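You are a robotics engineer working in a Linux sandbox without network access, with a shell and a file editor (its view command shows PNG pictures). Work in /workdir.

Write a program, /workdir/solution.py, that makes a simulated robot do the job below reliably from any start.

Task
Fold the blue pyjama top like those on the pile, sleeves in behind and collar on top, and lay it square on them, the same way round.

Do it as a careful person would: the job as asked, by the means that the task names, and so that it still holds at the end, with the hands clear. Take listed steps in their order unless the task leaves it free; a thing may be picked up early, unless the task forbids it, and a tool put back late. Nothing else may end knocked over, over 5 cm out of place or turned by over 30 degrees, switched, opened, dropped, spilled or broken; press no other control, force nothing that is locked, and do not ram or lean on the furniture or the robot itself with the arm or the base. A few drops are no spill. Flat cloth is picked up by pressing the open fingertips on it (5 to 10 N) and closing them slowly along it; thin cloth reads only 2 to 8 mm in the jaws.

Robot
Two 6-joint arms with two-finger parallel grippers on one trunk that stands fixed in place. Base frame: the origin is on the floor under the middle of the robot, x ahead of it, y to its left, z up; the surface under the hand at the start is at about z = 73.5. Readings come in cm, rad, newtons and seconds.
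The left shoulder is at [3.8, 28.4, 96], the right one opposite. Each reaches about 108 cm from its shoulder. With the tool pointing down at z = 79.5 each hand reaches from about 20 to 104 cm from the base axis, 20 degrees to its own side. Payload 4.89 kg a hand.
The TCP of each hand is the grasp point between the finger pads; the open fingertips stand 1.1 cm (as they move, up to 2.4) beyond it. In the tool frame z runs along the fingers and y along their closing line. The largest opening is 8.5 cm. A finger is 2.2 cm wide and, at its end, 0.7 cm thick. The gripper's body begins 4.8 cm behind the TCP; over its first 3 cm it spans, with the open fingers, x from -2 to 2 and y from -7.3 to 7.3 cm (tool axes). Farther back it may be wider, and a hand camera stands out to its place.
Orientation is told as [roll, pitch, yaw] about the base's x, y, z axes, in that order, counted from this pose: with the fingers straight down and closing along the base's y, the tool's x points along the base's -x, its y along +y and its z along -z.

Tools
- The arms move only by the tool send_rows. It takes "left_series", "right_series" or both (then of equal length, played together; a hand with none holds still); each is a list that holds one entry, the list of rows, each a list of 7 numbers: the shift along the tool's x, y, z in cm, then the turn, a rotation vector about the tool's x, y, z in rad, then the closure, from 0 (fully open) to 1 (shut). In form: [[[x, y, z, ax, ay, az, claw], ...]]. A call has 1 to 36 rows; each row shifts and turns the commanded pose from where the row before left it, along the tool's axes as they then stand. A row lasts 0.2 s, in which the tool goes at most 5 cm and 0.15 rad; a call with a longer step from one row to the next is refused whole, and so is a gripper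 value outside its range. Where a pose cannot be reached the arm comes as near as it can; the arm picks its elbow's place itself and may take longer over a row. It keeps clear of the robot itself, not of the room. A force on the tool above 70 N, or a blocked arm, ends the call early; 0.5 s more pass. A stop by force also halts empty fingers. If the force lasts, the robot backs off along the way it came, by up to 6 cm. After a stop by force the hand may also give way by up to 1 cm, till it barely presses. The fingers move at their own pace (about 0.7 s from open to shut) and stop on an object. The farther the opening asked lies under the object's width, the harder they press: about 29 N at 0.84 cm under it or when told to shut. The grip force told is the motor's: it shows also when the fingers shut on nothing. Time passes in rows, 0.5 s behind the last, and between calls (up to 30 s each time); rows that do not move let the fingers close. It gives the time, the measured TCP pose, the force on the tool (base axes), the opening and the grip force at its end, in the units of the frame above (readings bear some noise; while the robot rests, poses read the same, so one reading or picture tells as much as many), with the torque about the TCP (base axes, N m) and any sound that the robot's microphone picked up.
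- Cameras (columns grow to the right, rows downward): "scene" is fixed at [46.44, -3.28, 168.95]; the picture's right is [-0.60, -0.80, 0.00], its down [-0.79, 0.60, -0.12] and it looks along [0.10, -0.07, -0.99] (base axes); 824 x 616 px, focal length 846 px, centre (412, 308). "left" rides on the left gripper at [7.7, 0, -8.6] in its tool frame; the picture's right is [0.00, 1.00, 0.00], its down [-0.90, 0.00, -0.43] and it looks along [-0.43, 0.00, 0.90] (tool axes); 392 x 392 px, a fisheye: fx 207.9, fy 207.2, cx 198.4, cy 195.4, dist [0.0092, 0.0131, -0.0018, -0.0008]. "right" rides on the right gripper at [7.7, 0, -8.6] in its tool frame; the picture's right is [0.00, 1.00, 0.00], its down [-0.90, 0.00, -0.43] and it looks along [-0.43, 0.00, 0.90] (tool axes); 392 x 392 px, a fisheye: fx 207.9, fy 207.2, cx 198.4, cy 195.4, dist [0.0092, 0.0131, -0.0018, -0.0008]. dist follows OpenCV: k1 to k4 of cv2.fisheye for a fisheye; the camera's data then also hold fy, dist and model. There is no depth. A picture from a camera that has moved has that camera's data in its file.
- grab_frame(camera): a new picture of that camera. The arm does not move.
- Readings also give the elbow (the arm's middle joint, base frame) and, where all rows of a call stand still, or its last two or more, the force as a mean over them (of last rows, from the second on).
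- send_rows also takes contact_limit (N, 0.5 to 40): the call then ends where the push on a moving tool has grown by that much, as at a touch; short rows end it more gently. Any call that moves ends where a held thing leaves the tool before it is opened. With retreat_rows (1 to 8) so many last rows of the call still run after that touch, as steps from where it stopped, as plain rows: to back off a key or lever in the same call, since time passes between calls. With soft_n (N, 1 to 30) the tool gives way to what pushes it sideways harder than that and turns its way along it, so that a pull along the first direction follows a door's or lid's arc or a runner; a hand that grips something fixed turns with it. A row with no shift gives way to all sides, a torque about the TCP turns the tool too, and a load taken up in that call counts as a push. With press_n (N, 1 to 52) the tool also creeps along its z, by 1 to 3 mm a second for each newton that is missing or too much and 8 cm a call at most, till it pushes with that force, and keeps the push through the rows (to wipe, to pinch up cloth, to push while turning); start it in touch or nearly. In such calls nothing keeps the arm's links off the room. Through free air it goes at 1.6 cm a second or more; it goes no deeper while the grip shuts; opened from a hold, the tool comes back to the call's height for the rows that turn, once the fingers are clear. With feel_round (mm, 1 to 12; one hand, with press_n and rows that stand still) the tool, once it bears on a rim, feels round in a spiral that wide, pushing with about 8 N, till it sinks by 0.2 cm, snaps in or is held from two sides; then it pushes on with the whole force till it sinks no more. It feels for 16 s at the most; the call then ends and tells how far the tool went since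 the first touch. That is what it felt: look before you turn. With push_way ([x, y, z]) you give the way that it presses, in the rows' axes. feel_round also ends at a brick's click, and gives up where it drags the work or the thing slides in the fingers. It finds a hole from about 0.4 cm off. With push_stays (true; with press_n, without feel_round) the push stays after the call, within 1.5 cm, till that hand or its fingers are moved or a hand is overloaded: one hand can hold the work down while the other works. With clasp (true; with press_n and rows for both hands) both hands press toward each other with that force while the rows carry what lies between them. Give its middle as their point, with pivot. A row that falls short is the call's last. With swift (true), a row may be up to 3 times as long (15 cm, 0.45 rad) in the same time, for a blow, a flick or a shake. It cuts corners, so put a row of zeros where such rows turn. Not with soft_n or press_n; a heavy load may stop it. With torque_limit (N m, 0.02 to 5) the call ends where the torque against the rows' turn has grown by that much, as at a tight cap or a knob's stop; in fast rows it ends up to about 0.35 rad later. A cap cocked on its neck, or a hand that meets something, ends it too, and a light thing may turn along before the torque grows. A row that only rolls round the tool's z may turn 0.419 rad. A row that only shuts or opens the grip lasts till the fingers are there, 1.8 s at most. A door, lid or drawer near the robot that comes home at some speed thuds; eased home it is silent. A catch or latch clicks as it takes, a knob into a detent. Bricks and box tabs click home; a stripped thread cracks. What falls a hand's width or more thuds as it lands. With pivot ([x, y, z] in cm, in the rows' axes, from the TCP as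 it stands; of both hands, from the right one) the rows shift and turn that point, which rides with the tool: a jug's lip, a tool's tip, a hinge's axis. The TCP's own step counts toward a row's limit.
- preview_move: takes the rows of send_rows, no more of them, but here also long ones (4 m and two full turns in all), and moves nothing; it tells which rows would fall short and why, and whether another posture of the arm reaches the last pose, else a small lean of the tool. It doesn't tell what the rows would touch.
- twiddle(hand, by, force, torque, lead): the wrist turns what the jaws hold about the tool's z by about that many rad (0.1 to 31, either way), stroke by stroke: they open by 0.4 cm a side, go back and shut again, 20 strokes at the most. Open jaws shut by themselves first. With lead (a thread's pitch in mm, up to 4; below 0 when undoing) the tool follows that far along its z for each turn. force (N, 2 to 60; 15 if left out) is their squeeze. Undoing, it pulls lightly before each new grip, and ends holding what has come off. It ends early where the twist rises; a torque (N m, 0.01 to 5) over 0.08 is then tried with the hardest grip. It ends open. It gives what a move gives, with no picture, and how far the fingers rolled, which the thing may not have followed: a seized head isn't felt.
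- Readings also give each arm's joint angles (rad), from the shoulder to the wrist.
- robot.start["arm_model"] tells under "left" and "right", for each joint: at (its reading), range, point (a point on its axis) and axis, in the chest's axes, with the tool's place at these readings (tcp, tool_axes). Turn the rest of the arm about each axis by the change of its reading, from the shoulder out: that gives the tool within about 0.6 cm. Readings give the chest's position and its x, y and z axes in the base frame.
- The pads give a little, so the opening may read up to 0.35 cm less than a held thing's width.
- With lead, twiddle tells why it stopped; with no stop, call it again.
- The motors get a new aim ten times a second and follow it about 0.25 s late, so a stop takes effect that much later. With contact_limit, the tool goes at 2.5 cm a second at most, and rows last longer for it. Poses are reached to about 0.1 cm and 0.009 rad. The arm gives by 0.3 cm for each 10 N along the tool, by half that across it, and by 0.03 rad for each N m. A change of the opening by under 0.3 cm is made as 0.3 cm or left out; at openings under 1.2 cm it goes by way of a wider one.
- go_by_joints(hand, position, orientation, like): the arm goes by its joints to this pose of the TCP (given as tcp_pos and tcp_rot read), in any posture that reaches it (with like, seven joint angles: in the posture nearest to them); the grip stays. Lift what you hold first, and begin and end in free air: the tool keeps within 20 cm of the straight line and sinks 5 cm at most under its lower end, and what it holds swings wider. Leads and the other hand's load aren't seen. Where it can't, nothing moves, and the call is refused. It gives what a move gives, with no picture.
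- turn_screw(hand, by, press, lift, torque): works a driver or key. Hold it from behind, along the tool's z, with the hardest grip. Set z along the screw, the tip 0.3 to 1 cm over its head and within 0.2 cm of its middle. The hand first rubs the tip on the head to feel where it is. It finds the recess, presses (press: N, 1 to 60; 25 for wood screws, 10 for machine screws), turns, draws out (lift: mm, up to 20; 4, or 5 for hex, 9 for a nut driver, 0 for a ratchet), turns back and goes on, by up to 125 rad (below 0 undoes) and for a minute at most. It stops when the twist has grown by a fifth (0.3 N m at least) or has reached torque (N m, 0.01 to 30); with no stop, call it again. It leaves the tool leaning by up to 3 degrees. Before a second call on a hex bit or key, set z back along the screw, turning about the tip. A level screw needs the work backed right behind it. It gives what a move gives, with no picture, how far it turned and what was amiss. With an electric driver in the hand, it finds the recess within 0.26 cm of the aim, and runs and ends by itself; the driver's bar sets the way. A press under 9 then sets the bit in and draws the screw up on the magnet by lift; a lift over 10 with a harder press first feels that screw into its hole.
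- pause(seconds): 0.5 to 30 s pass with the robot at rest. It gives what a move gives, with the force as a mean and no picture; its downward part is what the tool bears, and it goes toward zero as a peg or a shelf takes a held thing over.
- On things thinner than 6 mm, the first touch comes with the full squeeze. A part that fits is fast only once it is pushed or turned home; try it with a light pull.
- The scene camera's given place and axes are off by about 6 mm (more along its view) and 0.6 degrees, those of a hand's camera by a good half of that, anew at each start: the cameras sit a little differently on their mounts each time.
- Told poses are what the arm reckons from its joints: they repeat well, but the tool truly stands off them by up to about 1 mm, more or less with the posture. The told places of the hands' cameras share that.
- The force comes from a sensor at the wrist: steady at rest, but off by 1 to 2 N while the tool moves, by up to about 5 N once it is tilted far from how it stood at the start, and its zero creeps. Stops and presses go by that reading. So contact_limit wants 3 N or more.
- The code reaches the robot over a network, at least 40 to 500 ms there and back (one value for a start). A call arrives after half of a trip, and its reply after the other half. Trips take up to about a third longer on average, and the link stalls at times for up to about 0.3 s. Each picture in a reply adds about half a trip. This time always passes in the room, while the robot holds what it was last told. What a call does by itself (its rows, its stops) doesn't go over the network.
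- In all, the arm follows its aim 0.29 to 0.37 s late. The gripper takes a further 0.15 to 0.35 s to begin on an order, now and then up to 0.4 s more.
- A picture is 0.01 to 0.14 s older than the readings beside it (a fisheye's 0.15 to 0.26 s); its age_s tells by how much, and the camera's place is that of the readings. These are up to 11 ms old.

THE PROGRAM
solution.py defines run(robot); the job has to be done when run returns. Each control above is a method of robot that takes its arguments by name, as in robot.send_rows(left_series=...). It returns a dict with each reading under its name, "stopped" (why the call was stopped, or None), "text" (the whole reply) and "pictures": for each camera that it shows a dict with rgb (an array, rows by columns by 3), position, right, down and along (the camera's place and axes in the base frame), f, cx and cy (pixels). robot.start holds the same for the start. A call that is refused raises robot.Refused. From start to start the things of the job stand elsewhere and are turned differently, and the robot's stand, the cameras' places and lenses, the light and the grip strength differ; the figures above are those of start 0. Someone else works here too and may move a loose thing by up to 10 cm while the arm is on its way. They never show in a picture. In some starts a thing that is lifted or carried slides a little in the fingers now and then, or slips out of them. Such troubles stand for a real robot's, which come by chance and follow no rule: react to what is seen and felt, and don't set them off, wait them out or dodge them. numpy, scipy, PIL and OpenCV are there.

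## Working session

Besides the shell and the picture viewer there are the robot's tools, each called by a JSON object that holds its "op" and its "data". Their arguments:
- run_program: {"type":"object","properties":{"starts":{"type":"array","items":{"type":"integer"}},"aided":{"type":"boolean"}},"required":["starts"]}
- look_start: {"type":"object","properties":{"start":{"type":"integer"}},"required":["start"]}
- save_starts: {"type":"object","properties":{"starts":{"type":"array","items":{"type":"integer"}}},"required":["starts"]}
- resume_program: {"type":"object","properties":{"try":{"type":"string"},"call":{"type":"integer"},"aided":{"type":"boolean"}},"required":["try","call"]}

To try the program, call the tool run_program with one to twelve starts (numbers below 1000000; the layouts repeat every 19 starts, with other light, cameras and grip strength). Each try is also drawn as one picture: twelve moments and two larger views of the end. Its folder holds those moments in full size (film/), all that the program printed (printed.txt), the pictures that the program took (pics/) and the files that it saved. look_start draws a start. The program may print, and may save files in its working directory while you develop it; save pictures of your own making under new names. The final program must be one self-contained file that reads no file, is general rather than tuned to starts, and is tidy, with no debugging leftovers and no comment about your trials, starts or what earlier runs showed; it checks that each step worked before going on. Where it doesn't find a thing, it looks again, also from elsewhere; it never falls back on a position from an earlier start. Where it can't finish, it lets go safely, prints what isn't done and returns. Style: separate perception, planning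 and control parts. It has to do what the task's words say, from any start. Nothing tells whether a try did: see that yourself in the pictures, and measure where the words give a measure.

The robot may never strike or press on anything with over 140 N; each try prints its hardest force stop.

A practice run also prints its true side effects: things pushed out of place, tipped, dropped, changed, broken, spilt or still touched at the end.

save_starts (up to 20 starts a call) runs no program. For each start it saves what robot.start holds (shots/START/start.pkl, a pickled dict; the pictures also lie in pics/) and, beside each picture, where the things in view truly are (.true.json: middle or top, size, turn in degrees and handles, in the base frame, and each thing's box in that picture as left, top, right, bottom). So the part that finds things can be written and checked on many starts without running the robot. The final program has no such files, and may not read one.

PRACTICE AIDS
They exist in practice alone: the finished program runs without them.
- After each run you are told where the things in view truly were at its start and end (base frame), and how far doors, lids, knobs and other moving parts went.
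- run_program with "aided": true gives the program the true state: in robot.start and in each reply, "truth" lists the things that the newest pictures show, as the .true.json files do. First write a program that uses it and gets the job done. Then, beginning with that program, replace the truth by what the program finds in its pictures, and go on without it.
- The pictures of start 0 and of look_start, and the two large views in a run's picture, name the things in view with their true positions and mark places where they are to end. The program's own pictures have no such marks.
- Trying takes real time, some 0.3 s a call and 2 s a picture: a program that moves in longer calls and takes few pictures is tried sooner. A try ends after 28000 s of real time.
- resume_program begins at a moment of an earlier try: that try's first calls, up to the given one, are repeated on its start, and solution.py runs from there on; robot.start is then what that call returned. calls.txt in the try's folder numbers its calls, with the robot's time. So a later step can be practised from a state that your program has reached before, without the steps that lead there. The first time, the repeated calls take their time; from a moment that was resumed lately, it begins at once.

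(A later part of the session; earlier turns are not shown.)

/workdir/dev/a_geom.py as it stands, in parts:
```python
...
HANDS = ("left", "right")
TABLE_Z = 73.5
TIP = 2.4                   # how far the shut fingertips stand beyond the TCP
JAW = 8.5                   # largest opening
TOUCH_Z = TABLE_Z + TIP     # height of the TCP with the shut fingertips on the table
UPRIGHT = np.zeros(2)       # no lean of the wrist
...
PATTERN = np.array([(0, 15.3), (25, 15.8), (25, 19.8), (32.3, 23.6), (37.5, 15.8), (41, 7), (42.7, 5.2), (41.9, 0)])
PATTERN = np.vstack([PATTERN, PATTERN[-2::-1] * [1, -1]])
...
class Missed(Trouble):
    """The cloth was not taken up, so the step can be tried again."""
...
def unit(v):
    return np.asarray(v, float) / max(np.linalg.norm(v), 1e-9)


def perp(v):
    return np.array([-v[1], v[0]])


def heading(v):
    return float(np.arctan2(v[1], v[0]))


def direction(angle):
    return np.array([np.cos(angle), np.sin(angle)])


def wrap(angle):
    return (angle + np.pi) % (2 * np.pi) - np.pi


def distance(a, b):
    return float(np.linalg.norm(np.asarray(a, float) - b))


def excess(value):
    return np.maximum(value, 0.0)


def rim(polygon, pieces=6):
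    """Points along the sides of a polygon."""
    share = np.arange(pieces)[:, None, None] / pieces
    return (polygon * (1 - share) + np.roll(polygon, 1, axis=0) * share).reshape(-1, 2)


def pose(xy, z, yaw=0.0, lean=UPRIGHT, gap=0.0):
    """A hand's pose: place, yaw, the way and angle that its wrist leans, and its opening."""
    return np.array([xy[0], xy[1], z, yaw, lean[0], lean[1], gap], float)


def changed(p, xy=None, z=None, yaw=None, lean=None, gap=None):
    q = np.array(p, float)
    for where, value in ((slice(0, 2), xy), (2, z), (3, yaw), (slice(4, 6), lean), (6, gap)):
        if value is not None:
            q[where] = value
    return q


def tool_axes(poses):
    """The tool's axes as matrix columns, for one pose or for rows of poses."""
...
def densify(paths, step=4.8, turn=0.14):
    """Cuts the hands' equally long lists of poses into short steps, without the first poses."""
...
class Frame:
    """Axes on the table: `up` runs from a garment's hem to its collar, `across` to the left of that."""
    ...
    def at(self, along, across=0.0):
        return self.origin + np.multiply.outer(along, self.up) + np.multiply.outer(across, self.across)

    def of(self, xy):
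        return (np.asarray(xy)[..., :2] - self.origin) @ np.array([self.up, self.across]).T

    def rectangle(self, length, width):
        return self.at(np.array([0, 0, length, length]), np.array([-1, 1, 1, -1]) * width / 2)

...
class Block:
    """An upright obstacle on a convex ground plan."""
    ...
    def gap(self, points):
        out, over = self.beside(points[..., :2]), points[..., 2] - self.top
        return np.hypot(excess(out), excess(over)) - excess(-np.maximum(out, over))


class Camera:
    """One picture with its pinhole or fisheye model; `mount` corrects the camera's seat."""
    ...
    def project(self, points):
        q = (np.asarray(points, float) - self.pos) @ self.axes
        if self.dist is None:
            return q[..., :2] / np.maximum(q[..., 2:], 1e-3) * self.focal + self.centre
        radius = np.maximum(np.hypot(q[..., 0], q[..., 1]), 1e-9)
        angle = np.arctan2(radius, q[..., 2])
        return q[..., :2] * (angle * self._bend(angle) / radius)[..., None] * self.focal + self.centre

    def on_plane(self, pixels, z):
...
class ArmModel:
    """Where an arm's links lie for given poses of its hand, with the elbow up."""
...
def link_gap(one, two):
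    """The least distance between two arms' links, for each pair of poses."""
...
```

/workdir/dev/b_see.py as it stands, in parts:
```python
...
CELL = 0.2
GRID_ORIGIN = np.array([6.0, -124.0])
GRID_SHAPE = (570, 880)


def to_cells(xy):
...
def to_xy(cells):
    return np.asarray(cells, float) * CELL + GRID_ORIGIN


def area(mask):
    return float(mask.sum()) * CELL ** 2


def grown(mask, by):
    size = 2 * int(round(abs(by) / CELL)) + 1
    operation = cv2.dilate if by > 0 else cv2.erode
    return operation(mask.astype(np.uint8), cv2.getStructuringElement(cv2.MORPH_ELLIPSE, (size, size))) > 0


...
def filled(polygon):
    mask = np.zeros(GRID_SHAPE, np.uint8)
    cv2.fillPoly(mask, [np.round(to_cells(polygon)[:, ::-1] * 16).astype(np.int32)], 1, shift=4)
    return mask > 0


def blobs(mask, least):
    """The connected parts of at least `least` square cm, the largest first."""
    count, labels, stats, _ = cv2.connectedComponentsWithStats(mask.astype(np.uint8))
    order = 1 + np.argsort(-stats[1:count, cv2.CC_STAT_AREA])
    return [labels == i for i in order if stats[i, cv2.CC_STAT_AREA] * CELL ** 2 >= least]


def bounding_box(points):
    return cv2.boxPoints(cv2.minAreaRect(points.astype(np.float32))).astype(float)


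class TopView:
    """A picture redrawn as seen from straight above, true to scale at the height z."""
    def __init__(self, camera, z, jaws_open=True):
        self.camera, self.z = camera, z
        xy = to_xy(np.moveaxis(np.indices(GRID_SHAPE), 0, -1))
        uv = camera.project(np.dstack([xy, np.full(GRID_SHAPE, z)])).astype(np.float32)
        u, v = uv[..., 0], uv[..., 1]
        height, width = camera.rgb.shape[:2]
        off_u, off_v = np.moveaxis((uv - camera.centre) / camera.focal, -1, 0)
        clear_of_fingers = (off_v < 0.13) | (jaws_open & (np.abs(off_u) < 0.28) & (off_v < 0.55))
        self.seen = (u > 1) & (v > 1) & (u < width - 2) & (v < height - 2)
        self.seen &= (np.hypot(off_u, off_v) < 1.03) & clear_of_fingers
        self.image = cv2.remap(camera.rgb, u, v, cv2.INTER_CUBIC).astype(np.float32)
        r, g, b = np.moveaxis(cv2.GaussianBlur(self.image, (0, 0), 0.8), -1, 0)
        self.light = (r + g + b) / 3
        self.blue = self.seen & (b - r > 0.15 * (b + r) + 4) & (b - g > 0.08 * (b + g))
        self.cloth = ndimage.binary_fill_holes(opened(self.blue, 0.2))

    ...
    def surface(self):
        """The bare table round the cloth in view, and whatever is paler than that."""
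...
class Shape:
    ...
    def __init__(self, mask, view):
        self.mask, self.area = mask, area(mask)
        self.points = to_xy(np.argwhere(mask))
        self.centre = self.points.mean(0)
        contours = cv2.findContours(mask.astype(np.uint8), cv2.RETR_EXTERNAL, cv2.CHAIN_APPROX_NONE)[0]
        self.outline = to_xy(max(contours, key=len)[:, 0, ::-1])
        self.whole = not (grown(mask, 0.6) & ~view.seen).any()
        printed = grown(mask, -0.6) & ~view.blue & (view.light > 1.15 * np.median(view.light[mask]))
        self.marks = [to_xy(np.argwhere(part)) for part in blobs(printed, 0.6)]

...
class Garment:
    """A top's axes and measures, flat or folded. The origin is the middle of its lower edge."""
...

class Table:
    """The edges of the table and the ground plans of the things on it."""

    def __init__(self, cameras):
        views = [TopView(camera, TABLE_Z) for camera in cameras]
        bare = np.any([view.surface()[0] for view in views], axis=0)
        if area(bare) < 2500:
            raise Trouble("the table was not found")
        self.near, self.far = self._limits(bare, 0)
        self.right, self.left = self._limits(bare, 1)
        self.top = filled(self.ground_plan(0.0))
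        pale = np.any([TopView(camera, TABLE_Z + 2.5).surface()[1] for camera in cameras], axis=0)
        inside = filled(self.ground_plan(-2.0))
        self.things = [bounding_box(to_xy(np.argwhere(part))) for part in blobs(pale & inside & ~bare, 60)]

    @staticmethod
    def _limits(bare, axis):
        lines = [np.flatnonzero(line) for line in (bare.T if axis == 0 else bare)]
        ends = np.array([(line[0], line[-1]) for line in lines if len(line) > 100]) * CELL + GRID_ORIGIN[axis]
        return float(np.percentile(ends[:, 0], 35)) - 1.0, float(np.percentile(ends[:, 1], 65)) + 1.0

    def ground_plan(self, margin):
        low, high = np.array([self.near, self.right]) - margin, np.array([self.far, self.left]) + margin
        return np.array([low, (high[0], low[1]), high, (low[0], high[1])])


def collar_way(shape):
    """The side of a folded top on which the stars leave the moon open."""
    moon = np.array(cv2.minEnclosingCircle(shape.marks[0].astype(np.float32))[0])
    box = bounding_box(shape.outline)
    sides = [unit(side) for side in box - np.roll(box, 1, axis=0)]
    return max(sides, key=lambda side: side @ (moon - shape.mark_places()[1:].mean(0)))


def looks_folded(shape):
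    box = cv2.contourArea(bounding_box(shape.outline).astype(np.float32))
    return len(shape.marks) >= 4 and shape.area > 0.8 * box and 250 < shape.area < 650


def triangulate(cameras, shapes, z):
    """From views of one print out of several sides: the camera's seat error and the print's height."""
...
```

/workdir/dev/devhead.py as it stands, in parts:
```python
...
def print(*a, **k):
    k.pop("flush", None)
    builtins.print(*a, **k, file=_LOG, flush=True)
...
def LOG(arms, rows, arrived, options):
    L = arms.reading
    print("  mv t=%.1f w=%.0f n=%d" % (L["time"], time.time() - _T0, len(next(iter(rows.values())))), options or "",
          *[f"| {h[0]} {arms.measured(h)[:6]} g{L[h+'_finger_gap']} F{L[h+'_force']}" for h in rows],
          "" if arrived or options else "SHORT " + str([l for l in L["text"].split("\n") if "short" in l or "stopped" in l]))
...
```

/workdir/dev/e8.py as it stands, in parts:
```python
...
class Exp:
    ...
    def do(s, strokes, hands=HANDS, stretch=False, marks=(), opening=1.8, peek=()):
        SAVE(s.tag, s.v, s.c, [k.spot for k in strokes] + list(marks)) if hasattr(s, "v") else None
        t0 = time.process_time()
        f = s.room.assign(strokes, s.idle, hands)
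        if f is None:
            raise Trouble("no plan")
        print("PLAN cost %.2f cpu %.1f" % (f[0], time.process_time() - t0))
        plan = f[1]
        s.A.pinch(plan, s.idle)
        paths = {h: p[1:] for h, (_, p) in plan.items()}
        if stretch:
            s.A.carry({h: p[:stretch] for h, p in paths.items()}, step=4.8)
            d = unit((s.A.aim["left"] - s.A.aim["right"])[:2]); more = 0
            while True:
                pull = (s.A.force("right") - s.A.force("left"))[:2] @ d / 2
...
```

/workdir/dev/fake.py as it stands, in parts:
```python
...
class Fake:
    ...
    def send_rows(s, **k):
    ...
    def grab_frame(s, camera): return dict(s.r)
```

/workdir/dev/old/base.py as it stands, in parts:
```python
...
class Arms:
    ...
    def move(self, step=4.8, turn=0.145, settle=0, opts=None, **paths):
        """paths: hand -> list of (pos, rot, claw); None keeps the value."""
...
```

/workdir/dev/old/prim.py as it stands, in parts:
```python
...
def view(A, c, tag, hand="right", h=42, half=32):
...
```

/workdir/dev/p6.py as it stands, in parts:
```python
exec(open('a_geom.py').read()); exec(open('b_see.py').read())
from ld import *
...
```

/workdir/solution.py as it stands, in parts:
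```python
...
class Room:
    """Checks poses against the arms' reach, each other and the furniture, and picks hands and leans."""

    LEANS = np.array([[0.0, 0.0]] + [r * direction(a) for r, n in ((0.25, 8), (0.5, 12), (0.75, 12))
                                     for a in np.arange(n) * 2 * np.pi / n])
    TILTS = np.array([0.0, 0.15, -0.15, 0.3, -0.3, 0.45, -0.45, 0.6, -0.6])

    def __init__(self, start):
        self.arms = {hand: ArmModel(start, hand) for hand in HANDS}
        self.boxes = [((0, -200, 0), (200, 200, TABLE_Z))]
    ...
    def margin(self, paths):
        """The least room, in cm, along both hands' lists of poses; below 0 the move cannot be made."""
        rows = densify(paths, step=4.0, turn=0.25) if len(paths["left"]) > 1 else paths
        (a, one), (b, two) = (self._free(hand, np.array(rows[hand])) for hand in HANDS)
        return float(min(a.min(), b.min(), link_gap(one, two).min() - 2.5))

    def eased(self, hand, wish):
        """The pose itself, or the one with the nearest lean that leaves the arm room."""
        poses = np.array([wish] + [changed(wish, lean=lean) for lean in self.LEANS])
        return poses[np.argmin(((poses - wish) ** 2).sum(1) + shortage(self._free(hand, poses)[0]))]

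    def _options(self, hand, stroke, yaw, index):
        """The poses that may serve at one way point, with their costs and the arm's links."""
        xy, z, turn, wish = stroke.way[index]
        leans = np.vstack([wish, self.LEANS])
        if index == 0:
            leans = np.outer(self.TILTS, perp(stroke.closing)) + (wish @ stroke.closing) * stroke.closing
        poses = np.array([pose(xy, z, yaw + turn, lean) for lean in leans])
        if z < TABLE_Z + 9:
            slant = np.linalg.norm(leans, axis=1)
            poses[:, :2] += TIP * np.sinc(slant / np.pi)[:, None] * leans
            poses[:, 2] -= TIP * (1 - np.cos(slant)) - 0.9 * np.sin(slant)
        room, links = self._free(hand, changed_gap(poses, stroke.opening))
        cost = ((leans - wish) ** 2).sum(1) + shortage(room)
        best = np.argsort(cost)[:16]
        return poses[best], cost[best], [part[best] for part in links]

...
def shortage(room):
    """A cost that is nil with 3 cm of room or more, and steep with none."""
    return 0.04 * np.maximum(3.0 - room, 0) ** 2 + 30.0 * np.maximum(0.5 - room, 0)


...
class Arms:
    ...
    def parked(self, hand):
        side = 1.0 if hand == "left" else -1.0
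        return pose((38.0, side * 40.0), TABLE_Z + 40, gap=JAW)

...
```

```bash
cd /workdir/dev; cat > c_plan.py <<'EOF'


# --------------------------------------------------------------------------- planning

class Grip:
    """A pinch: the fingers stand `opening` apart round `spot` and close along `closing`.

    The hand follows by `sweep` while they close, so that the finger ahead can stay where it is.
    """

    def __init__(self, spot, closing, opening=3.2, sweep=0.0, lean=UPRIGHT, height=0.0):
        self.spot, self.closing = np.array(spot[:2], float), unit(closing)
        self.opening, self.sweep, self.lean, self.height = opening, sweep, np.array(lean, float), height
        self.held = self.spot + self.closing * sweep


class Stroke:
    """A grip and the way points after it: (xy, z, turn since the pinch, the lean that suits the cloth best)."""

    def __init__(self, grip, way):
        self.grip = grip
        self.way = [(grip.held, TOUCH_Z + 0.2 + grip.height, 0.0, grip.lean)] + list(way)


def shortage(room):
    """A cost that is nil with 3 cm of room or more, and steep with none."""
    return 0.04 * excess(3.0 - room) ** 2 + 30.0 * excess(0.5 - room)


class Room:
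    """Checks poses against the arms' reach, each other and the furniture, and picks hands and leans."""

    LEANS = np.array([[0.0, 0.0]] + [r * direction(a) for r, n in ((0.25, 8), (0.5, 12), (0.75, 12))
                                     for a in np.arange(n) * 2 * np.pi / n])
    TILTS = np.array([0.0, 0.15, -0.15, 0.3, -0.3, 0.45, -0.45, 0.6, -0.6])

    def __init__(self, start):
        self.arms = {hand: ArmModel(start, hand) for hand in HANDS}
        self.table, self.things, self.surroundings, self.pile = None, [], [], None

    def furnish(self, table):
        """Takes note of the things on the table, and keeps off what may stand behind it and beside its far half."""
        self.table = table
        self.things = [Block(polygon, TABLE_Z + 4.8) for polygon in table.things]
        behind = Frame((table.far + 1, 0), (1, 0)).rectangle(50, 400)
        beside = Frame((table.near + 35, table.left + 52), (1, 0)).rectangle(100, 100)
        self.surroundings = [Block(behind, 300.0), Block(beside, TABLE_Z + 40)]

    def _free(self, hand, poses):
        room, tails, heads = links = self.arms[hand].links(poses)
        points = tails[:, :, None] + (heads - tails)[:, :, None] * np.linspace(0, 1, 5)[:, None]
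        over_table = np.delete(points[..., 2].min(2) - TABLE_Z - ArmModel.RADII, ArmModel.FINGERS, axis=1)
        room = np.minimum(room, over_table.min(1) - 1.0)
        for block in self.things + self.surroundings + ([self.pile.block] if self.pile else []):
            room = np.minimum(room, (block.gap(points).min(2) - ArmModel.RADII).min(1))
        return room, links

    def margin(self, paths):
        """The least room, in cm, along both hands' lists of poses; below 0 the move cannot be made."""
        rows = densify(paths, step=4.0, turn=0.25)
        (a, one), (b, two) = (self._free(hand, rows[hand]) for hand in HANDS)
        return float(min(a.min(), b.min(), link_gap(one, two).min() - 2.5))

    def eased(self, hand, wish):
        """The pose itself, or the one with the nearest lean that leaves the arm room."""
        poses = np.array([wish] + [changed(wish, lean=lean) for lean in self.LEANS])
        return poses[np.argmin(((poses - wish) ** 2).sum(1) + shortage(self._free(hand, poses)[0]))]

    def viewpoint(self, hand, spot, height, yaw=0.0):
        """A pose within reach from which the hand's camera looks down on `spot`."""
        base = self.arms[hand].base[:2]
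        out = spot + 0.12 * height * direction(yaw) - base
        place = base + unit(out) * np.clip(np.linalg.norm(out), 34.0, 74.0)
        return self.eased(hand, pose(place, TABLE_Z + height, yaw, gap=JAW))

    def _options(self, hand, stroke, yaw, index):
        """The poses that may serve at one way point, with their costs and the arm's links."""
        xy, z, turn, wish = stroke.way[index]
        closing = stroke.grip.closing
        leans = np.vstack([wish, self.LEANS])
        if index == 0:
            leans = np.outer(self.TILTS, perp(closing)) + (wish @ closing) * closing
        poses = np.array([pose(xy, z, yaw + turn, lean, stroke.grip.opening) for lean in leans])
        if z < TABLE_Z + 11:
            slant = np.linalg.norm(leans, axis=1)
            poses[:, :2] += TIP * np.sinc(slant / np.pi)[:, None] * leans
            poses[:, 2] -= TIP * (1 - np.cos(slant)) - 0.9 * np.sin(slant)
        room, links = self._free(hand, poses)
        cost = ((leans - wish) ** 2).sum(1) + shortage(room)
        best = np.argsort(cost)[:16]
        return poses[best], cost[best], [part[best] for part in links]

    def _cheapest(self, options):
        """The best leans along the way, given both hands' options at each way point, by dynamic programming."""
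        total, trails, before = None, None, None
        for (lp, lc, ll), (rp, rc, rl) in zip(options["left"], options["right"]):
            i, j = np.indices((len(lp), len(rp))).reshape(2, -1)
            cost = lc[i] + rc[j] + shortage(link_gap([a[i] for a in ll], [a[j] for a in rl]) - 2.5)
            leans = np.hstack([lp[i, 4:6], rp[j, 4:6]])
            if total is None:
                total, trails = cost, [[pair] for pair in zip(lp[i], rp[j])]
            else:
                steps = total + 0.5 * ((leans[:, None] - before) ** 2).sum(-1)
                total = cost + steps.min(1)
                trails = [trails[k] + [pair] for k, pair in zip(steps.argmin(1), zip(lp[i], rp[j]))]
            before = leans
        trail = trails[int(total.argmin())]
        return float(total.min()), {hand: [pair[k] for pair in trail] for k, hand in enumerate(HANDS)}

    def assign(self, strokes):
        """Returns {hand: (grip, poses)} for the best way to do one or two strokes at once, or None."""
        count = len(strokes[0].way)
        idle = {h: [(PARKED[h][None], np.zeros(1), self.arms[h].links(PARKED[h]))] * count for h in HANDS}
        best, plan = np.inf, None
        for order in itertools.permutations(HANDS, len(strokes)):
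            choices = []
            for hand, stroke in zip(order, strokes):
                yaws = heading(stroke.grip.closing) + np.pi * (np.arange(-2, 2) + 0.5)
                ways = [[self._options(hand, stroke, yaw, i) for i in range(count)] for yaw in yaws]
                costs = [sum(option[1][0] for option in way) for way in ways]
                choices.append([ways[k] for k in np.argsort(costs)[:2] if costs[k] < 30])
            for choice in itertools.product(*choices):
                cost, paths = self._cheapest({**idle, **dict(zip(order, choice))})
                cost += 0.01 * sum(abs(path[0][3]) for path in paths.values())
                if cost < best and self.margin(paths) > 0:
                    best, plan = cost, {hand: (stroke.grip, paths[hand]) for hand, stroke in zip(order, strokes)}
        print("PLAN cost %.2f" % best)  #DEV
        return plan

    def strain(self, points):
        """For each hand, a rough cost of working at these points, too near to its shoulder or too far."""
        spans = np.array([np.linalg.norm(points - self.arms[hand].base[:2], axis=-1) for hand in HANDS])
        return 0.02 * (excess(34.0 - spans) ** 2 + excess(spans - 82.0) ** 2)

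    def crowding(self, points, wish):
        """A cost for cloth at these points coming nearer than `wish` to the things on the table."""
        return sum(excess(wish - block.beside(points).min()) ** 2 for block in self.things)


def choose_site(room):
    """The frame in which the top is to lie while it is folded: clear of all else and within both hands' reach."""
    table, pile = room.table, room.pile
    outline = np.vstack([rim(PATTERN), [(43.2, -9), (43.2, 0), (43.2, 9)]])
    pairs = np.array([[(3, 14), (32, 22)], [(3, -14), (32, -22)], [(40, 7.5), (40, -7.5)], [(-1, 7.5), (-1, -7.5)],
                      [(2, 13), (2, -13)], [(33, 20), (33, -20)]], float)

    def cost(site):
        cloth = site.at(*outline.T)
        strain = room.strain(site.at(pairs[..., 0], pairs[..., 1]))
        overhang = table.near - cloth[:, 0].min()
        return (np.minimum(strain[0, :, 0] + strain[1, :, 1], strain[0, :, 1] + strain[1, :, 0]).sum()
                + 3.0 * room.crowding(cloth, 1.5) + 0.03 * room.crowding(cloth, 5.0)
                + 0.5 * excess(5.0 - pile.block.beside(cloth).min()) ** 2
                + 0.004 * excess(46.0 - abs(site.at(10.0)[1] - pile.centre[1])) ** 2
                + 0.03 * excess(table.near + 6.0 - site.origin[0]) ** 2 + 0.5 * excess(overhang + 1.0) ** 2
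                + excess(cloth[:, 1].max() + 1.0 - table.left) ** 2 + 4.0 * (heading(site.up) + 0.05) ** 2)

    return min((Frame((table.near + back, y), direction(angle)) for angle in (-0.3, -0.2, -0.1, 0.0, 0.1)
                for back in np.arange(-3.0, 15.0) for y in np.arange(-34.0, 11.0, 2.0)), key=cost)


def laying(grips, end, way, width, drop, travel, squared=False):
    """Strokes that hang the cloth up between two grips and lay it down along `way`, the hands last.

    The first grip ends on the left as seen from the robot. With `squared` the fingers are turned to close along
    the way; else they turn with the line between them.
    """
    across = perp(way) * np.sign(way[0])
    between = grips[0].held - grips[1].held
    swing = wrap(heading(across) - heading(between))
    start, middle = end - way * travel, (grips[0].held + grips[1].held) / 2
    strokes = []
    for grip, side in zip(grips, (1, -1)):
        out = side * across * width / 2
        half = side * direction(heading(between) + swing / 2) * (np.linalg.norm(between) + width) / 4
        turn = wrap(2 * (heading(way) - heading(grip.closing))) / 2 if squared else swing
        lean = way * (0.0 if squared else 0.3)
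        strokes.append(Stroke(grip, [
            (grip.held, TOUCH_Z + 8, 0.0, grip.lean),
            ((middle + start) / 2 + half, TOUCH_Z + 0.7 * drop, turn / 2, UPRIGHT),
            (start - 2 * way + out, TOUCH_Z + drop + 3, turn, UPRIGHT),
            (start + 3 * way + out, TOUCH_Z + drop - 3, turn, UPRIGHT),
            (end - way * travel / 2 + out, TOUCH_Z + 0.42 * drop, turn, 0.6 * lean),
            (end - 5 * way + out, TOUCH_Z + 2.8, turn, lean),
            (end + out, TOUCH_Z + 0.8, turn, lean)]))
    return strokes


def hem_grips(hem):
    """Grips just inside the left and the right corner of the hem."""
    frame, left, right = hem
    return [Grip(corner + 0.9 * frame.up - side * 1.7 * frame.across, frame.up) for corner, side in ((left, 1), (right, -1))]


def edge_grip(edge, inward, inset, height=0.0):
    """A grip whose outer finger comes in from beyond the edge, so that the edge lies between the pads."""
    return Grip(edge + inset * inward, inward, sweep=1.6, lean=-0.09 * inward, height=height)


def arc(start, end, heights, lean, arch, count, drift=UPRIGHT):
    """Way points of a fold: over an arch, as high as that share of its half span, while the wrist leans ahead."""
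    rise = max(arch * distance(start, end) / 2, 2.5)
    return [((start + end) / 2 + (start - end) / 2 * np.cos(np.pi * u) + drift * min(1.0, 2 * u),
             TOUCH_Z + np.interp(u, (0, 1), heights) + rise * np.sin(np.pi * u), 0.0, unit(end - start) * lean * u)
            for u in np.arange(1, count + 1) / count]


def side_fold(shape, frame, side, width, stations):
    """Strokes that turn one side in, at these stations, so that it ends half of `width` from the middle line."""
    strokes = []
    for station in stations:
        grip = edge_grip(shape.edge(frame.at(station), side * frame.across), -side * frame.across, 0.9)
        along, across = frame.of(grip.held)
        line = width / 2 - np.interp(along, (3, 32), SIDE_BULGE)
        strokes.append(Stroke(grip, arc(grip.held, frame.at(along, side * 2 * line - across), (0.3, 0.9), 0.6, 0.8, 4)))
    return strokes


def collar_fold(strip, length, lift):
    """Strokes that bring the shoulders over the hem and leave a packet of that length.

    A straight lift before the fold draws the strip away from the table's edge.
    """
    frame, strokes = strip.frame, []
    for side in (1, -1):
        edge = strip.shape.edge(frame.at(strip.length / 2, side * (strip.width / 2 - 1.8)), frame.up)
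        grip = edge_grip(edge, -frame.up, 1.0, height=0.2)
        along, across = frame.of(grip.held)
        slide = np.interp(lift, (0, 4, 9, 12), (0, 0, 3.0, 4.6))
        end = frame.at(2 * (strip.length - length) - along - 4.8 + slide, across)
        way = arc(grip.held, end, (0.5, 1.8), 0.7, 0.6, 6, drift=0.4 * side * frame.across)
        if lift:
            way[0] = (grip.held, TOUCH_Z + lift, 0.0, UPRIGHT)
        strokes.append(Stroke(grip, way))
    return strokes


class Tow:
    """Ways to draw a folded top by one corner so that it swings round and ends in the frame `goal`.

    It follows the hand like a trailer whose axle lies a little behind its middle.
    """

    def __init__(self, packet, goal, room):
        self.packet, self.goal, self.room = packet, goal, room
        self.corner = np.array([1.6, 2.0 - packet.width / 2])
        self.lever = self.corner - (packet.length / 2 - 0.3, 0.0)
        self.bar = np.linalg.norm(self.lever) + 70.0 / np.linalg.norm(self.lever)

    def _track(self, lead_in, lead_out, straight):
        """The hand's places and the packet's headings while the axle runs along a Bezier curve and a line."""
        (start, first), (end, last) = ((frame.at(*self.corner), unit(frame.at(*self.lever) - frame.origin))
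                                       for frame in (self.packet.frame, self.goal))
        knots = np.array([start, start + lead_in * first, end - (straight + lead_out) * last, end - straight * last])
        knots -= self.bar * np.array([first, first, last, last])
        u = np.linspace(0, 1, 41)[:, None]
        axle = np.hstack([(1 - u) ** 3, 3 * u * (1 - u) ** 2, 3 * u ** 2 * (1 - u), u ** 3]) @ knots
        run = np.hstack([(1 - u) ** 2, 2 * u * (1 - u), u ** 2]) @ np.diff(knots, axis=0)
        headings = np.unwrap(np.arctan2(run[:, 1], run[:, 0]))
        places = np.vstack([axle + self.bar * direction(headings).T, end])
        run_up = np.r_[0, np.cumsum(np.linalg.norm(np.diff(places, axis=0), axis=1))]
        even = np.linspace(0, run_up[-1], int(run_up[-1]) + 2)
        return (np.column_stack([np.interp(even, run_up, column) for column in places.T]),
                np.interp(even, run_up, np.r_[headings, headings[-1]]))

    def _cost(self, places, headings):
        """Sharp turns buckle the packet, and an edge that meets the pile broadside pushes it along."""
        room, packet = self.room, self.packet
        steps = np.linspace(0.3, 1.0, 8)[:, None]
        edges = np.vstack([steps * (packet.length - 3.0, 0.0), steps * (0.0, packet.width - 3.5),
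                           [(packet.length - 3.0, packet.width - 3.5)]])
        up = direction(headings - heading(self.lever)).T[:, None]
        cloth = places[:, None] + edges[:, :1] * up + edges[:, 1:] * up[..., ::-1] * (-1, 1)
        arrival = (room.pile.block.beside(cloth) < 0.5).argmax(0)[:16].reshape(2, 8)
        broadside = excess(2.0 - (arrival[:, 2:] - arrival[:, :-2]))
        skew = np.arcsin(np.clip(np.abs(np.diff(headings)) * self.bar, 0, 1))
        return (0.1 * (broadside ** 2).sum() + 2.0 * (excess(skew - 0.75) ** 2).sum() + 0.05 * (skew ** 2).sum()
                + 0.3 * room.strain(places).sum(1).min() + room.crowding(np.vstack([places, *cloth]), 5.0)
                + excess(cloth[..., 0].max() + 4.0 - room.table.far) ** 2 + 0.01 * len(places))

    def strokes(self):
        """The best few ways, the best first."""
        leads = (6, 11, 17, 24, 32, 42)
        tracks = [self._track(*shape) for shape in itertools.product(leads, leads, (3, 8, 14, 21))]
        frame, pile = self.packet.frame, self.room.pile
        grip = Grip(frame.at(*self.corner), frame.up + frame.across, opening=4.5, height=0.3)
        for places, headings in sorted(tracks, key=lambda track: self._cost(*track))[:6]:
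            print("TOW cost %.2f n %d" % (self._cost(places, headings), len(places)))  #DEV
            heights = np.interp(pile.block.beside(places), (6, 14), (pile.top + TIP + TOW_OVER, TOUCH_Z + 1.5))
            heights[-6:] = np.linspace(heights[-6], pile.top + TIP + 1.2, 6)
            picks = np.r_[np.linspace(0, len(places) - 6, len(places) // 7).astype(int)[1:], len(places) - 1]
            yield Stroke(grip, [(places[i], heights[i], headings[i] - headings[0], 0.6 * direction(headings[i]))
                                for i in picks])


SIDE_BULGE = (0.9, 0.5)     # how far a side's fold ends beyond the line it is mirrored in, at the hem and at the sleeve
TOW_OVER = 2.5
EOF
cat > d_ctl.py <<'EOF'


# --------------------------------------------------------------------------- control

class Arms:
    """Moves both hands along poses, and pinches, carries and lets go of cloth."""

    def __init__(self, robot, room):
        self.robot, self.room = robot, room
        self.reading = robot.start
        self.mount = {hand: None for hand in HANDS}
        self.aim = {hand: pose((0, 0), 0, gap=min(self.opening(hand), JAW)) for hand in HANDS}
        self.aim = {hand: self.measured(hand) for hand in HANDS}

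    def measured(self, hand):
        axes = Rotation.from_euler("xyz", self.reading[hand + "_tcp_rot"]).as_matrix()
        lean = unit(axes[:2, 2]) * np.arccos(np.clip(axes[2, 2], -1, 1))
        upright = Rotation.from_rotvec([lean[1], -lean[0], 0]).as_matrix() @ axes
        yaw = self.aim[hand][3] + wrap(heading(upright[:2, 0]) - self.aim[hand][3])
        place = self.reading[hand + "_tcp_pos"]
        return pose(place, place[2], yaw, lean, self.aim[hand][6])

    def opening(self, hand):
        return float(self.reading[hand + "_finger_gap"])

    def force(self, hand):
        return np.array(self.reading.get(hand + "_mean force", self.reading[hand + "_force"]), float)

    def holds(self, hands):
        return all(0.1 < self.opening(hand) < 2.5 for hand in hands)

    def picture(self, hand):
        self.last_frame = self.robot.grab_frame(camera=hand)  #DEV
        return Camera(self.last_frame["pictures"][hand], self.mount[hand])  #DEV
        return Camera(self.robot.grab_frame(camera=hand)["pictures"][hand], self.mount[hand])

    def _send(self, rows, **options):
        """Plays rows of poses in one call and tells whether the hands got to the last ones."""
        series = {}
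        for hand, poses in rows.items():
            chain = np.vstack([self.aim[hand], poses])
            axes = tool_axes(chain)
            shifts = np.einsum("nij,ni->nj", axes[:-1], np.diff(chain[:, :3], axis=0))
            turns = Rotation.from_matrix(axes[:-1].transpose(0, 2, 1) @ axes[1:]).as_rotvec()
            closure = np.clip(1 - chain[1:, 6:] / JAW, 0, 1)
            series[hand + "_series"] = [np.hstack([shifts, turns, closure]).tolist()]
        self.reading = self.robot.send_rows(**series, **options)
        arrived = not self.reading["stopped"]
        for hand, poses in rows.items():
            self.aim[hand] = poses[-1].copy()
            actual = self.measured(hand)
            there = distance(actual[:3], poses[-1][:3]) < 0.8 and distance(actual[3:6], poses[-1][3:6]) < 0.1
            arrived &= there
            if not there or self.reading["stopped"] or options or self.force(hand)[2] < 3:
                self.aim[hand] = actual
        LOG(self, rows, arrived, options)  #DEV
        return arrived

    def follow(self, paths, step=4.8, settle=0):
        """Moves the given hands through their lists of poses; tells whether they got to the end."""
        rows = densify({hand: [self.aim[hand]] + list(path) for hand, path in paths.items()}, step)
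        rows = {hand: np.vstack([r] + [r[-1]] * settle) for hand, r in rows.items()}
        count = len(next(iter(rows.values())))
        return all(self._send({hand: r[i:i + 36] for hand, r in rows.items()}) for i in range(0, count, 36))

    def _route(self, goals):
        """Paths to the goals over everything on the table; where need be, one hand waits or goes aside."""
        lifted, above = ({h: self.room.eased(h, changed(p[h], z=max(p[h][2], TABLE_Z + 15))) for h in HANDS}
                         for p in (self.aim, goals))
        stages = {"n": lifted, "g": above, "p": PARKED}
        best = None
        for route in ("", "gn", "ng", "pn pg", "np gp", "pp", "pn pp pg", "np pp gp", "pn pp gp", "np pp pg"):
            paths = {h: [lifted[h]] + [stages[stop[k]][h] for stop in route.split()] + [above[h]]
                     for k, h in enumerate(HANDS)}
            margin = self.room.margin(paths)
            if best is None or margin > best[0] + 0.3:
                best = margin, paths
            if margin > 0.5:
                break
        return {hand: best[1][hand] + [goals[hand]] for hand in HANDS}

    def travel(self, goals, settle=0):
        """Takes empty hands to their goals; a hand with none is parked."""
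        goals = {**PARKED, **goals}
        if not (self.follow(self._route(goals), settle=settle) or self.follow(self._route(goals), settle=settle)):
            raise Missed("an arm did not get to its place")

    def hover(self, plan):
        """Brings the open fingers over their grips."""
        self.travel({hand: self._raised(hand, self._opened(*part), 7.0) for hand, part in plan.items()}, settle=1)

    @staticmethod
    def _opened(grip, poses):
        return changed(poses[0], xy=poses[0][:2] - grip.closing * grip.sweep, gap=grip.opening)

    def _raised(self, hand, start, by):
        return self.room.eased(hand, changed(start, z=start[2] + by))

    def pinch(self, plan):
        """Presses the open fingertips on the cloth and closes them along it; an empty hand tries farther in."""
        starts = {hand: self._opened(*part) for hand, part in plan.items()}
        empty = list(plan)
        for _ in range(3):
            self.follow({hand: [changed(starts[hand], z=starts[hand][2] + 2), starts[hand]] for hand in empty})
            for _ in range(3):
                self._send({hand: np.array([self.aim[hand]] * 3) for hand in empty}, press_n=7.0)
                if min(self.force(hand)[2] for hand in empty) > 4.0:
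                    break
            rows = {}
            for hand in empty:
                grip, start = plan[hand][0], self.aim[hand]
                shut = changed(start, xy=start[:2] + grip.closing * grip.sweep, gap=0.0)
                rows[hand] = np.array([(start + shut) / 2 if grip.sweep else start, shut])
            self._send(rows, press_n=7.0)
            empty = [hand for hand in empty if not self.holds([hand])]
            if not empty:
                return
            self.follow({hand: [changed(self.aim[hand], z=self.aim[hand][2] + 2)] for hand in empty})
            for hand in empty:
                starts[hand][:2] += 0.7 * plan[hand][0].closing
            self.follow({hand: [changed(starts[hand], z=starts[hand][2] + 2)] for hand in empty}, settle=2)
        self.let_go()
        raise Missed("the fingers did not take up the cloth")

    def carry(self, paths, step=4.0):
        """Takes the cloth along the paths. After a stop the hands go on while one of them still holds it."""
        for _ in range(3):
            if self.follow({hand: [changed(p, gap=0.0) for p in path] for hand, path in paths.items()}, step):
                return
            if not any(self.holds([hand]) for hand in paths):
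                return
            hand, path = next(iter(paths.items()))
            passed = int(np.argmin([distance(p[:3], self.aim[hand][:3]) for p in path]))
            paths = {hand: path[min(passed + 1, len(path) - 1):] for hand, path in paths.items()}

    def stretch(self):
        """Moves the hands apart till the cloth between them is taut; returns each hand's shift."""
        apart = unit((self.aim["left"] - self.aim["right"])[:2])
        ways, gained = {"left": apart / 2, "right": -apart / 2}, 0.0
        while self.holds(HANDS) and gained < 14.0:
            pull = (self.force("right") - self.force("left"))[:2] @ apart / 2
            if pull > 2.2:
                break
            step = 2.6 if pull < 1.0 else 1.3
            self.carry({hand: [changed(self.aim[hand], xy=self.aim[hand][:2] + step * ways[hand])] for hand in HANDS})
            gained += step
        return {hand: gained * way for hand, way in ways.items()}

    def release(self, paths, opening=1.8):
        """Opens the fingers a little and draws them off the cloth, on along the way that they came."""
        moves = {}
        for hand, path in paths.items():
            now = self.aim[hand]
            onward = unit(path[-1][:2] - path[-2][:2])
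            opened = changed(now, xy=now[:2] + onward * opening / 3, gap=opening)
            back = opened.copy()
            back[:3] -= 3.5 * tool_axes(now)[:, 2]
            back[:2] += 1.5 * onward
            moves[hand] = self.room.eased(hand, opened), self.room.eased(hand, back)
        self.follow({hand: [move[0]] for hand, move in moves.items()}, settle=1)
        self.follow({hand: [move[1]] for hand, move in moves.items()}, step=2.0)

    def let_go(self):
        """Lowers whatever a hand still holds, opens the fingers and lifts them clear."""
        for hand in HANDS:
            if self.holds([hand]) and self.aim[hand][6] == 0 and self.aim[hand][2] > TOUCH_Z + 8:
                self.follow({hand: [self.room.eased(hand, changed(self.aim[hand], z=TOUCH_Z + 8))]})
        self.follow({hand: [changed(p, gap=max(p[6], 3.0))] for hand, p in self.aim.items()}, settle=2)
        self.follow({hand: [self._raised(hand, p, excess(TOUCH_Z + 8 - p[2]))] for hand, p in self.aim.items()})
EOF
python3 - <<'EOF'
import re
p='a_geom.py'; s=open(p).read()
s=s.replace('''def changed(p, xy=None''','''PARKED = {"left": pose((38.0, 40.0), TABLE_Z + 40, gap=JAW), "right": pose((38.0, -40.0), TABLE_Z + 40, gap=JAW)}


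def changed(p, xy=None''')
open(p,'w').write(s)
p='b_see.py'; s=open(p).read()
a=s.index('class Table:'); b=s.index('def collar_way')
s=s[:a]+'''class Table:
    """The edges of the table and the ground plans of the things on it."""

    def __init__(self, cameras):
        bare = np.any([TopView(camera, TABLE_Z).surface()[0] for camera in cameras], axis=0)
        if area(bare) < 2500:
            raise Missed("the table was not found")
        self.near, self.far = self._limits(bare, 0, 90)
        self.right, self.left = self._limits(bare, 1, 65)
        views = [view for view in (TopView(camera, TABLE_Z + 2.5) for camera in cameras) if view.cloth.any()]
        remoteness = [np.where(view.seen, np.linalg.norm(GRID - view.camera.pos[:2], axis=-1), 1e3) for view in views]
        pale = np.choose(np.argmin(remoteness, axis=0), [view.surface()[1] for view in views])
        self.things = [bounding_box(GRID[part]) for part in blobs(pale & self.top(-2.0) & ~bare, 60)]

    @staticmethod
    def _limits(bare, axis, percent):
        lines = [np.flatnonzero(line) for line in (bare.T if axis == 0 else bare)]
        ends = np.array([(line[0], line[-1]) for line in lines if len(line) > 100]) * CELL + GRID_ORIGIN[axis]
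        return float(np.percentile(ends[:, 0], 35)) - 1.0, float(np.percentile(ends[:, 1], percent)) + 1.0

    def top(self, margin):
        low, high = np.array([self.near, self.right]) - margin, np.array([self.far, self.left]) + margin
        return ((GRID > low) & (GRID < high)).all(-1)


class Pile:
    """The pile of folded tops: its size, and its axes with the origin in the middle and `up` toward the collars."""

    def __init__(self, shape, top):
        self.top, self.shape = top, shape
        outline = Garment(shape, collar_way(shape), 16.0)
        self.length, self.width = outline.length, outline.width
        self.centre = outline.frame.at(self.length / 2)
        self.frame = Frame(self.centre, outline.frame.up)
        self.plan = outline.frame.rectangle(self.length, self.width)
        self.block = Block(self.plan, top - 1.5)

    def hidden(self, view):
        """The part of a top view that the pile takes up."""
        top = view.camera.on_plane(view.camera.project(np.column_stack([self.plan, np.full(4, self.top)])), view.z)
        corners = np.vstack([self.plan, top[:, :2]])
        return grown(filled(corners[ConvexHull(corners).vertices]), 1.2)


'''+s[b:]
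s=s.replace('''        xy = to_xy(np.moveaxis(np.indices(GRID_SHAPE), 0, -1))
        uv = camera.project(np.dstack([xy, np.full(GRID_SHAPE, z)]))''','''        uv = camera.project(np.dstack([GRID, np.full(GRID_SHAPE, z)]))''')
s=s.replace('''GRID_SHAPE = (570, 880)
''','''GRID_SHAPE = (570, 880)
GRID = np.moveaxis(np.indices(GRID_SHAPE), 0, -1) * CELL + GRID_ORIGIN
''')
s=s.replace("self.points = to_xy(np.argwhere(mask))","self.points = GRID[mask]")
s=s.replace("self.marks = [to_xy(np.argwhere(part)) for part in blobs(printed, 0.6)]","self.marks = [GRID[part] for part in blobs(printed, 0.6)]")
open(p,'w').write(s)
EOF
cat p6.py
```

```text
exec(open('a_geom.py').read()); exec(open('b_see.py').read())
from ld import *
from sheet import sheet
src=open('p2.py').read(); exec(src[src.index('def crop'):src.index("if __name__")])
import sys
ims=[];labs=[]
for s in (0,1,2,3,4,5,6,8,9,10,11,12,13,14,16):
  for k in sys.argv[1:]:
    sv=survey(s); v=TopView(Camera(sv[k]),73.8)
    sh=max([b for b in v.shapes() if b.whole and not looks_folded(b) and b.centre[1]<20],key=lambda b:b.area)
    m=[(c[0],(0,255,255)) for c in sh.corners()]+[(g[1]+np.outer([-1.8,1.8],g[2]),(0,0,255)) for g in outermost_pairs(sh)[0]]; print(s,k,[round(distance(p[0][0],p[1][0])+p[0][3]+p[1][3],1) for p in outermost_pairs(sh)[:3]],end='; ')
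    ims.append(crop(v,sh.centre,m,half=14,k=2));labs.append(f'{s}{k}')
sheet(ims,'/workdir/v/a.jpg',6,230,labs)
```

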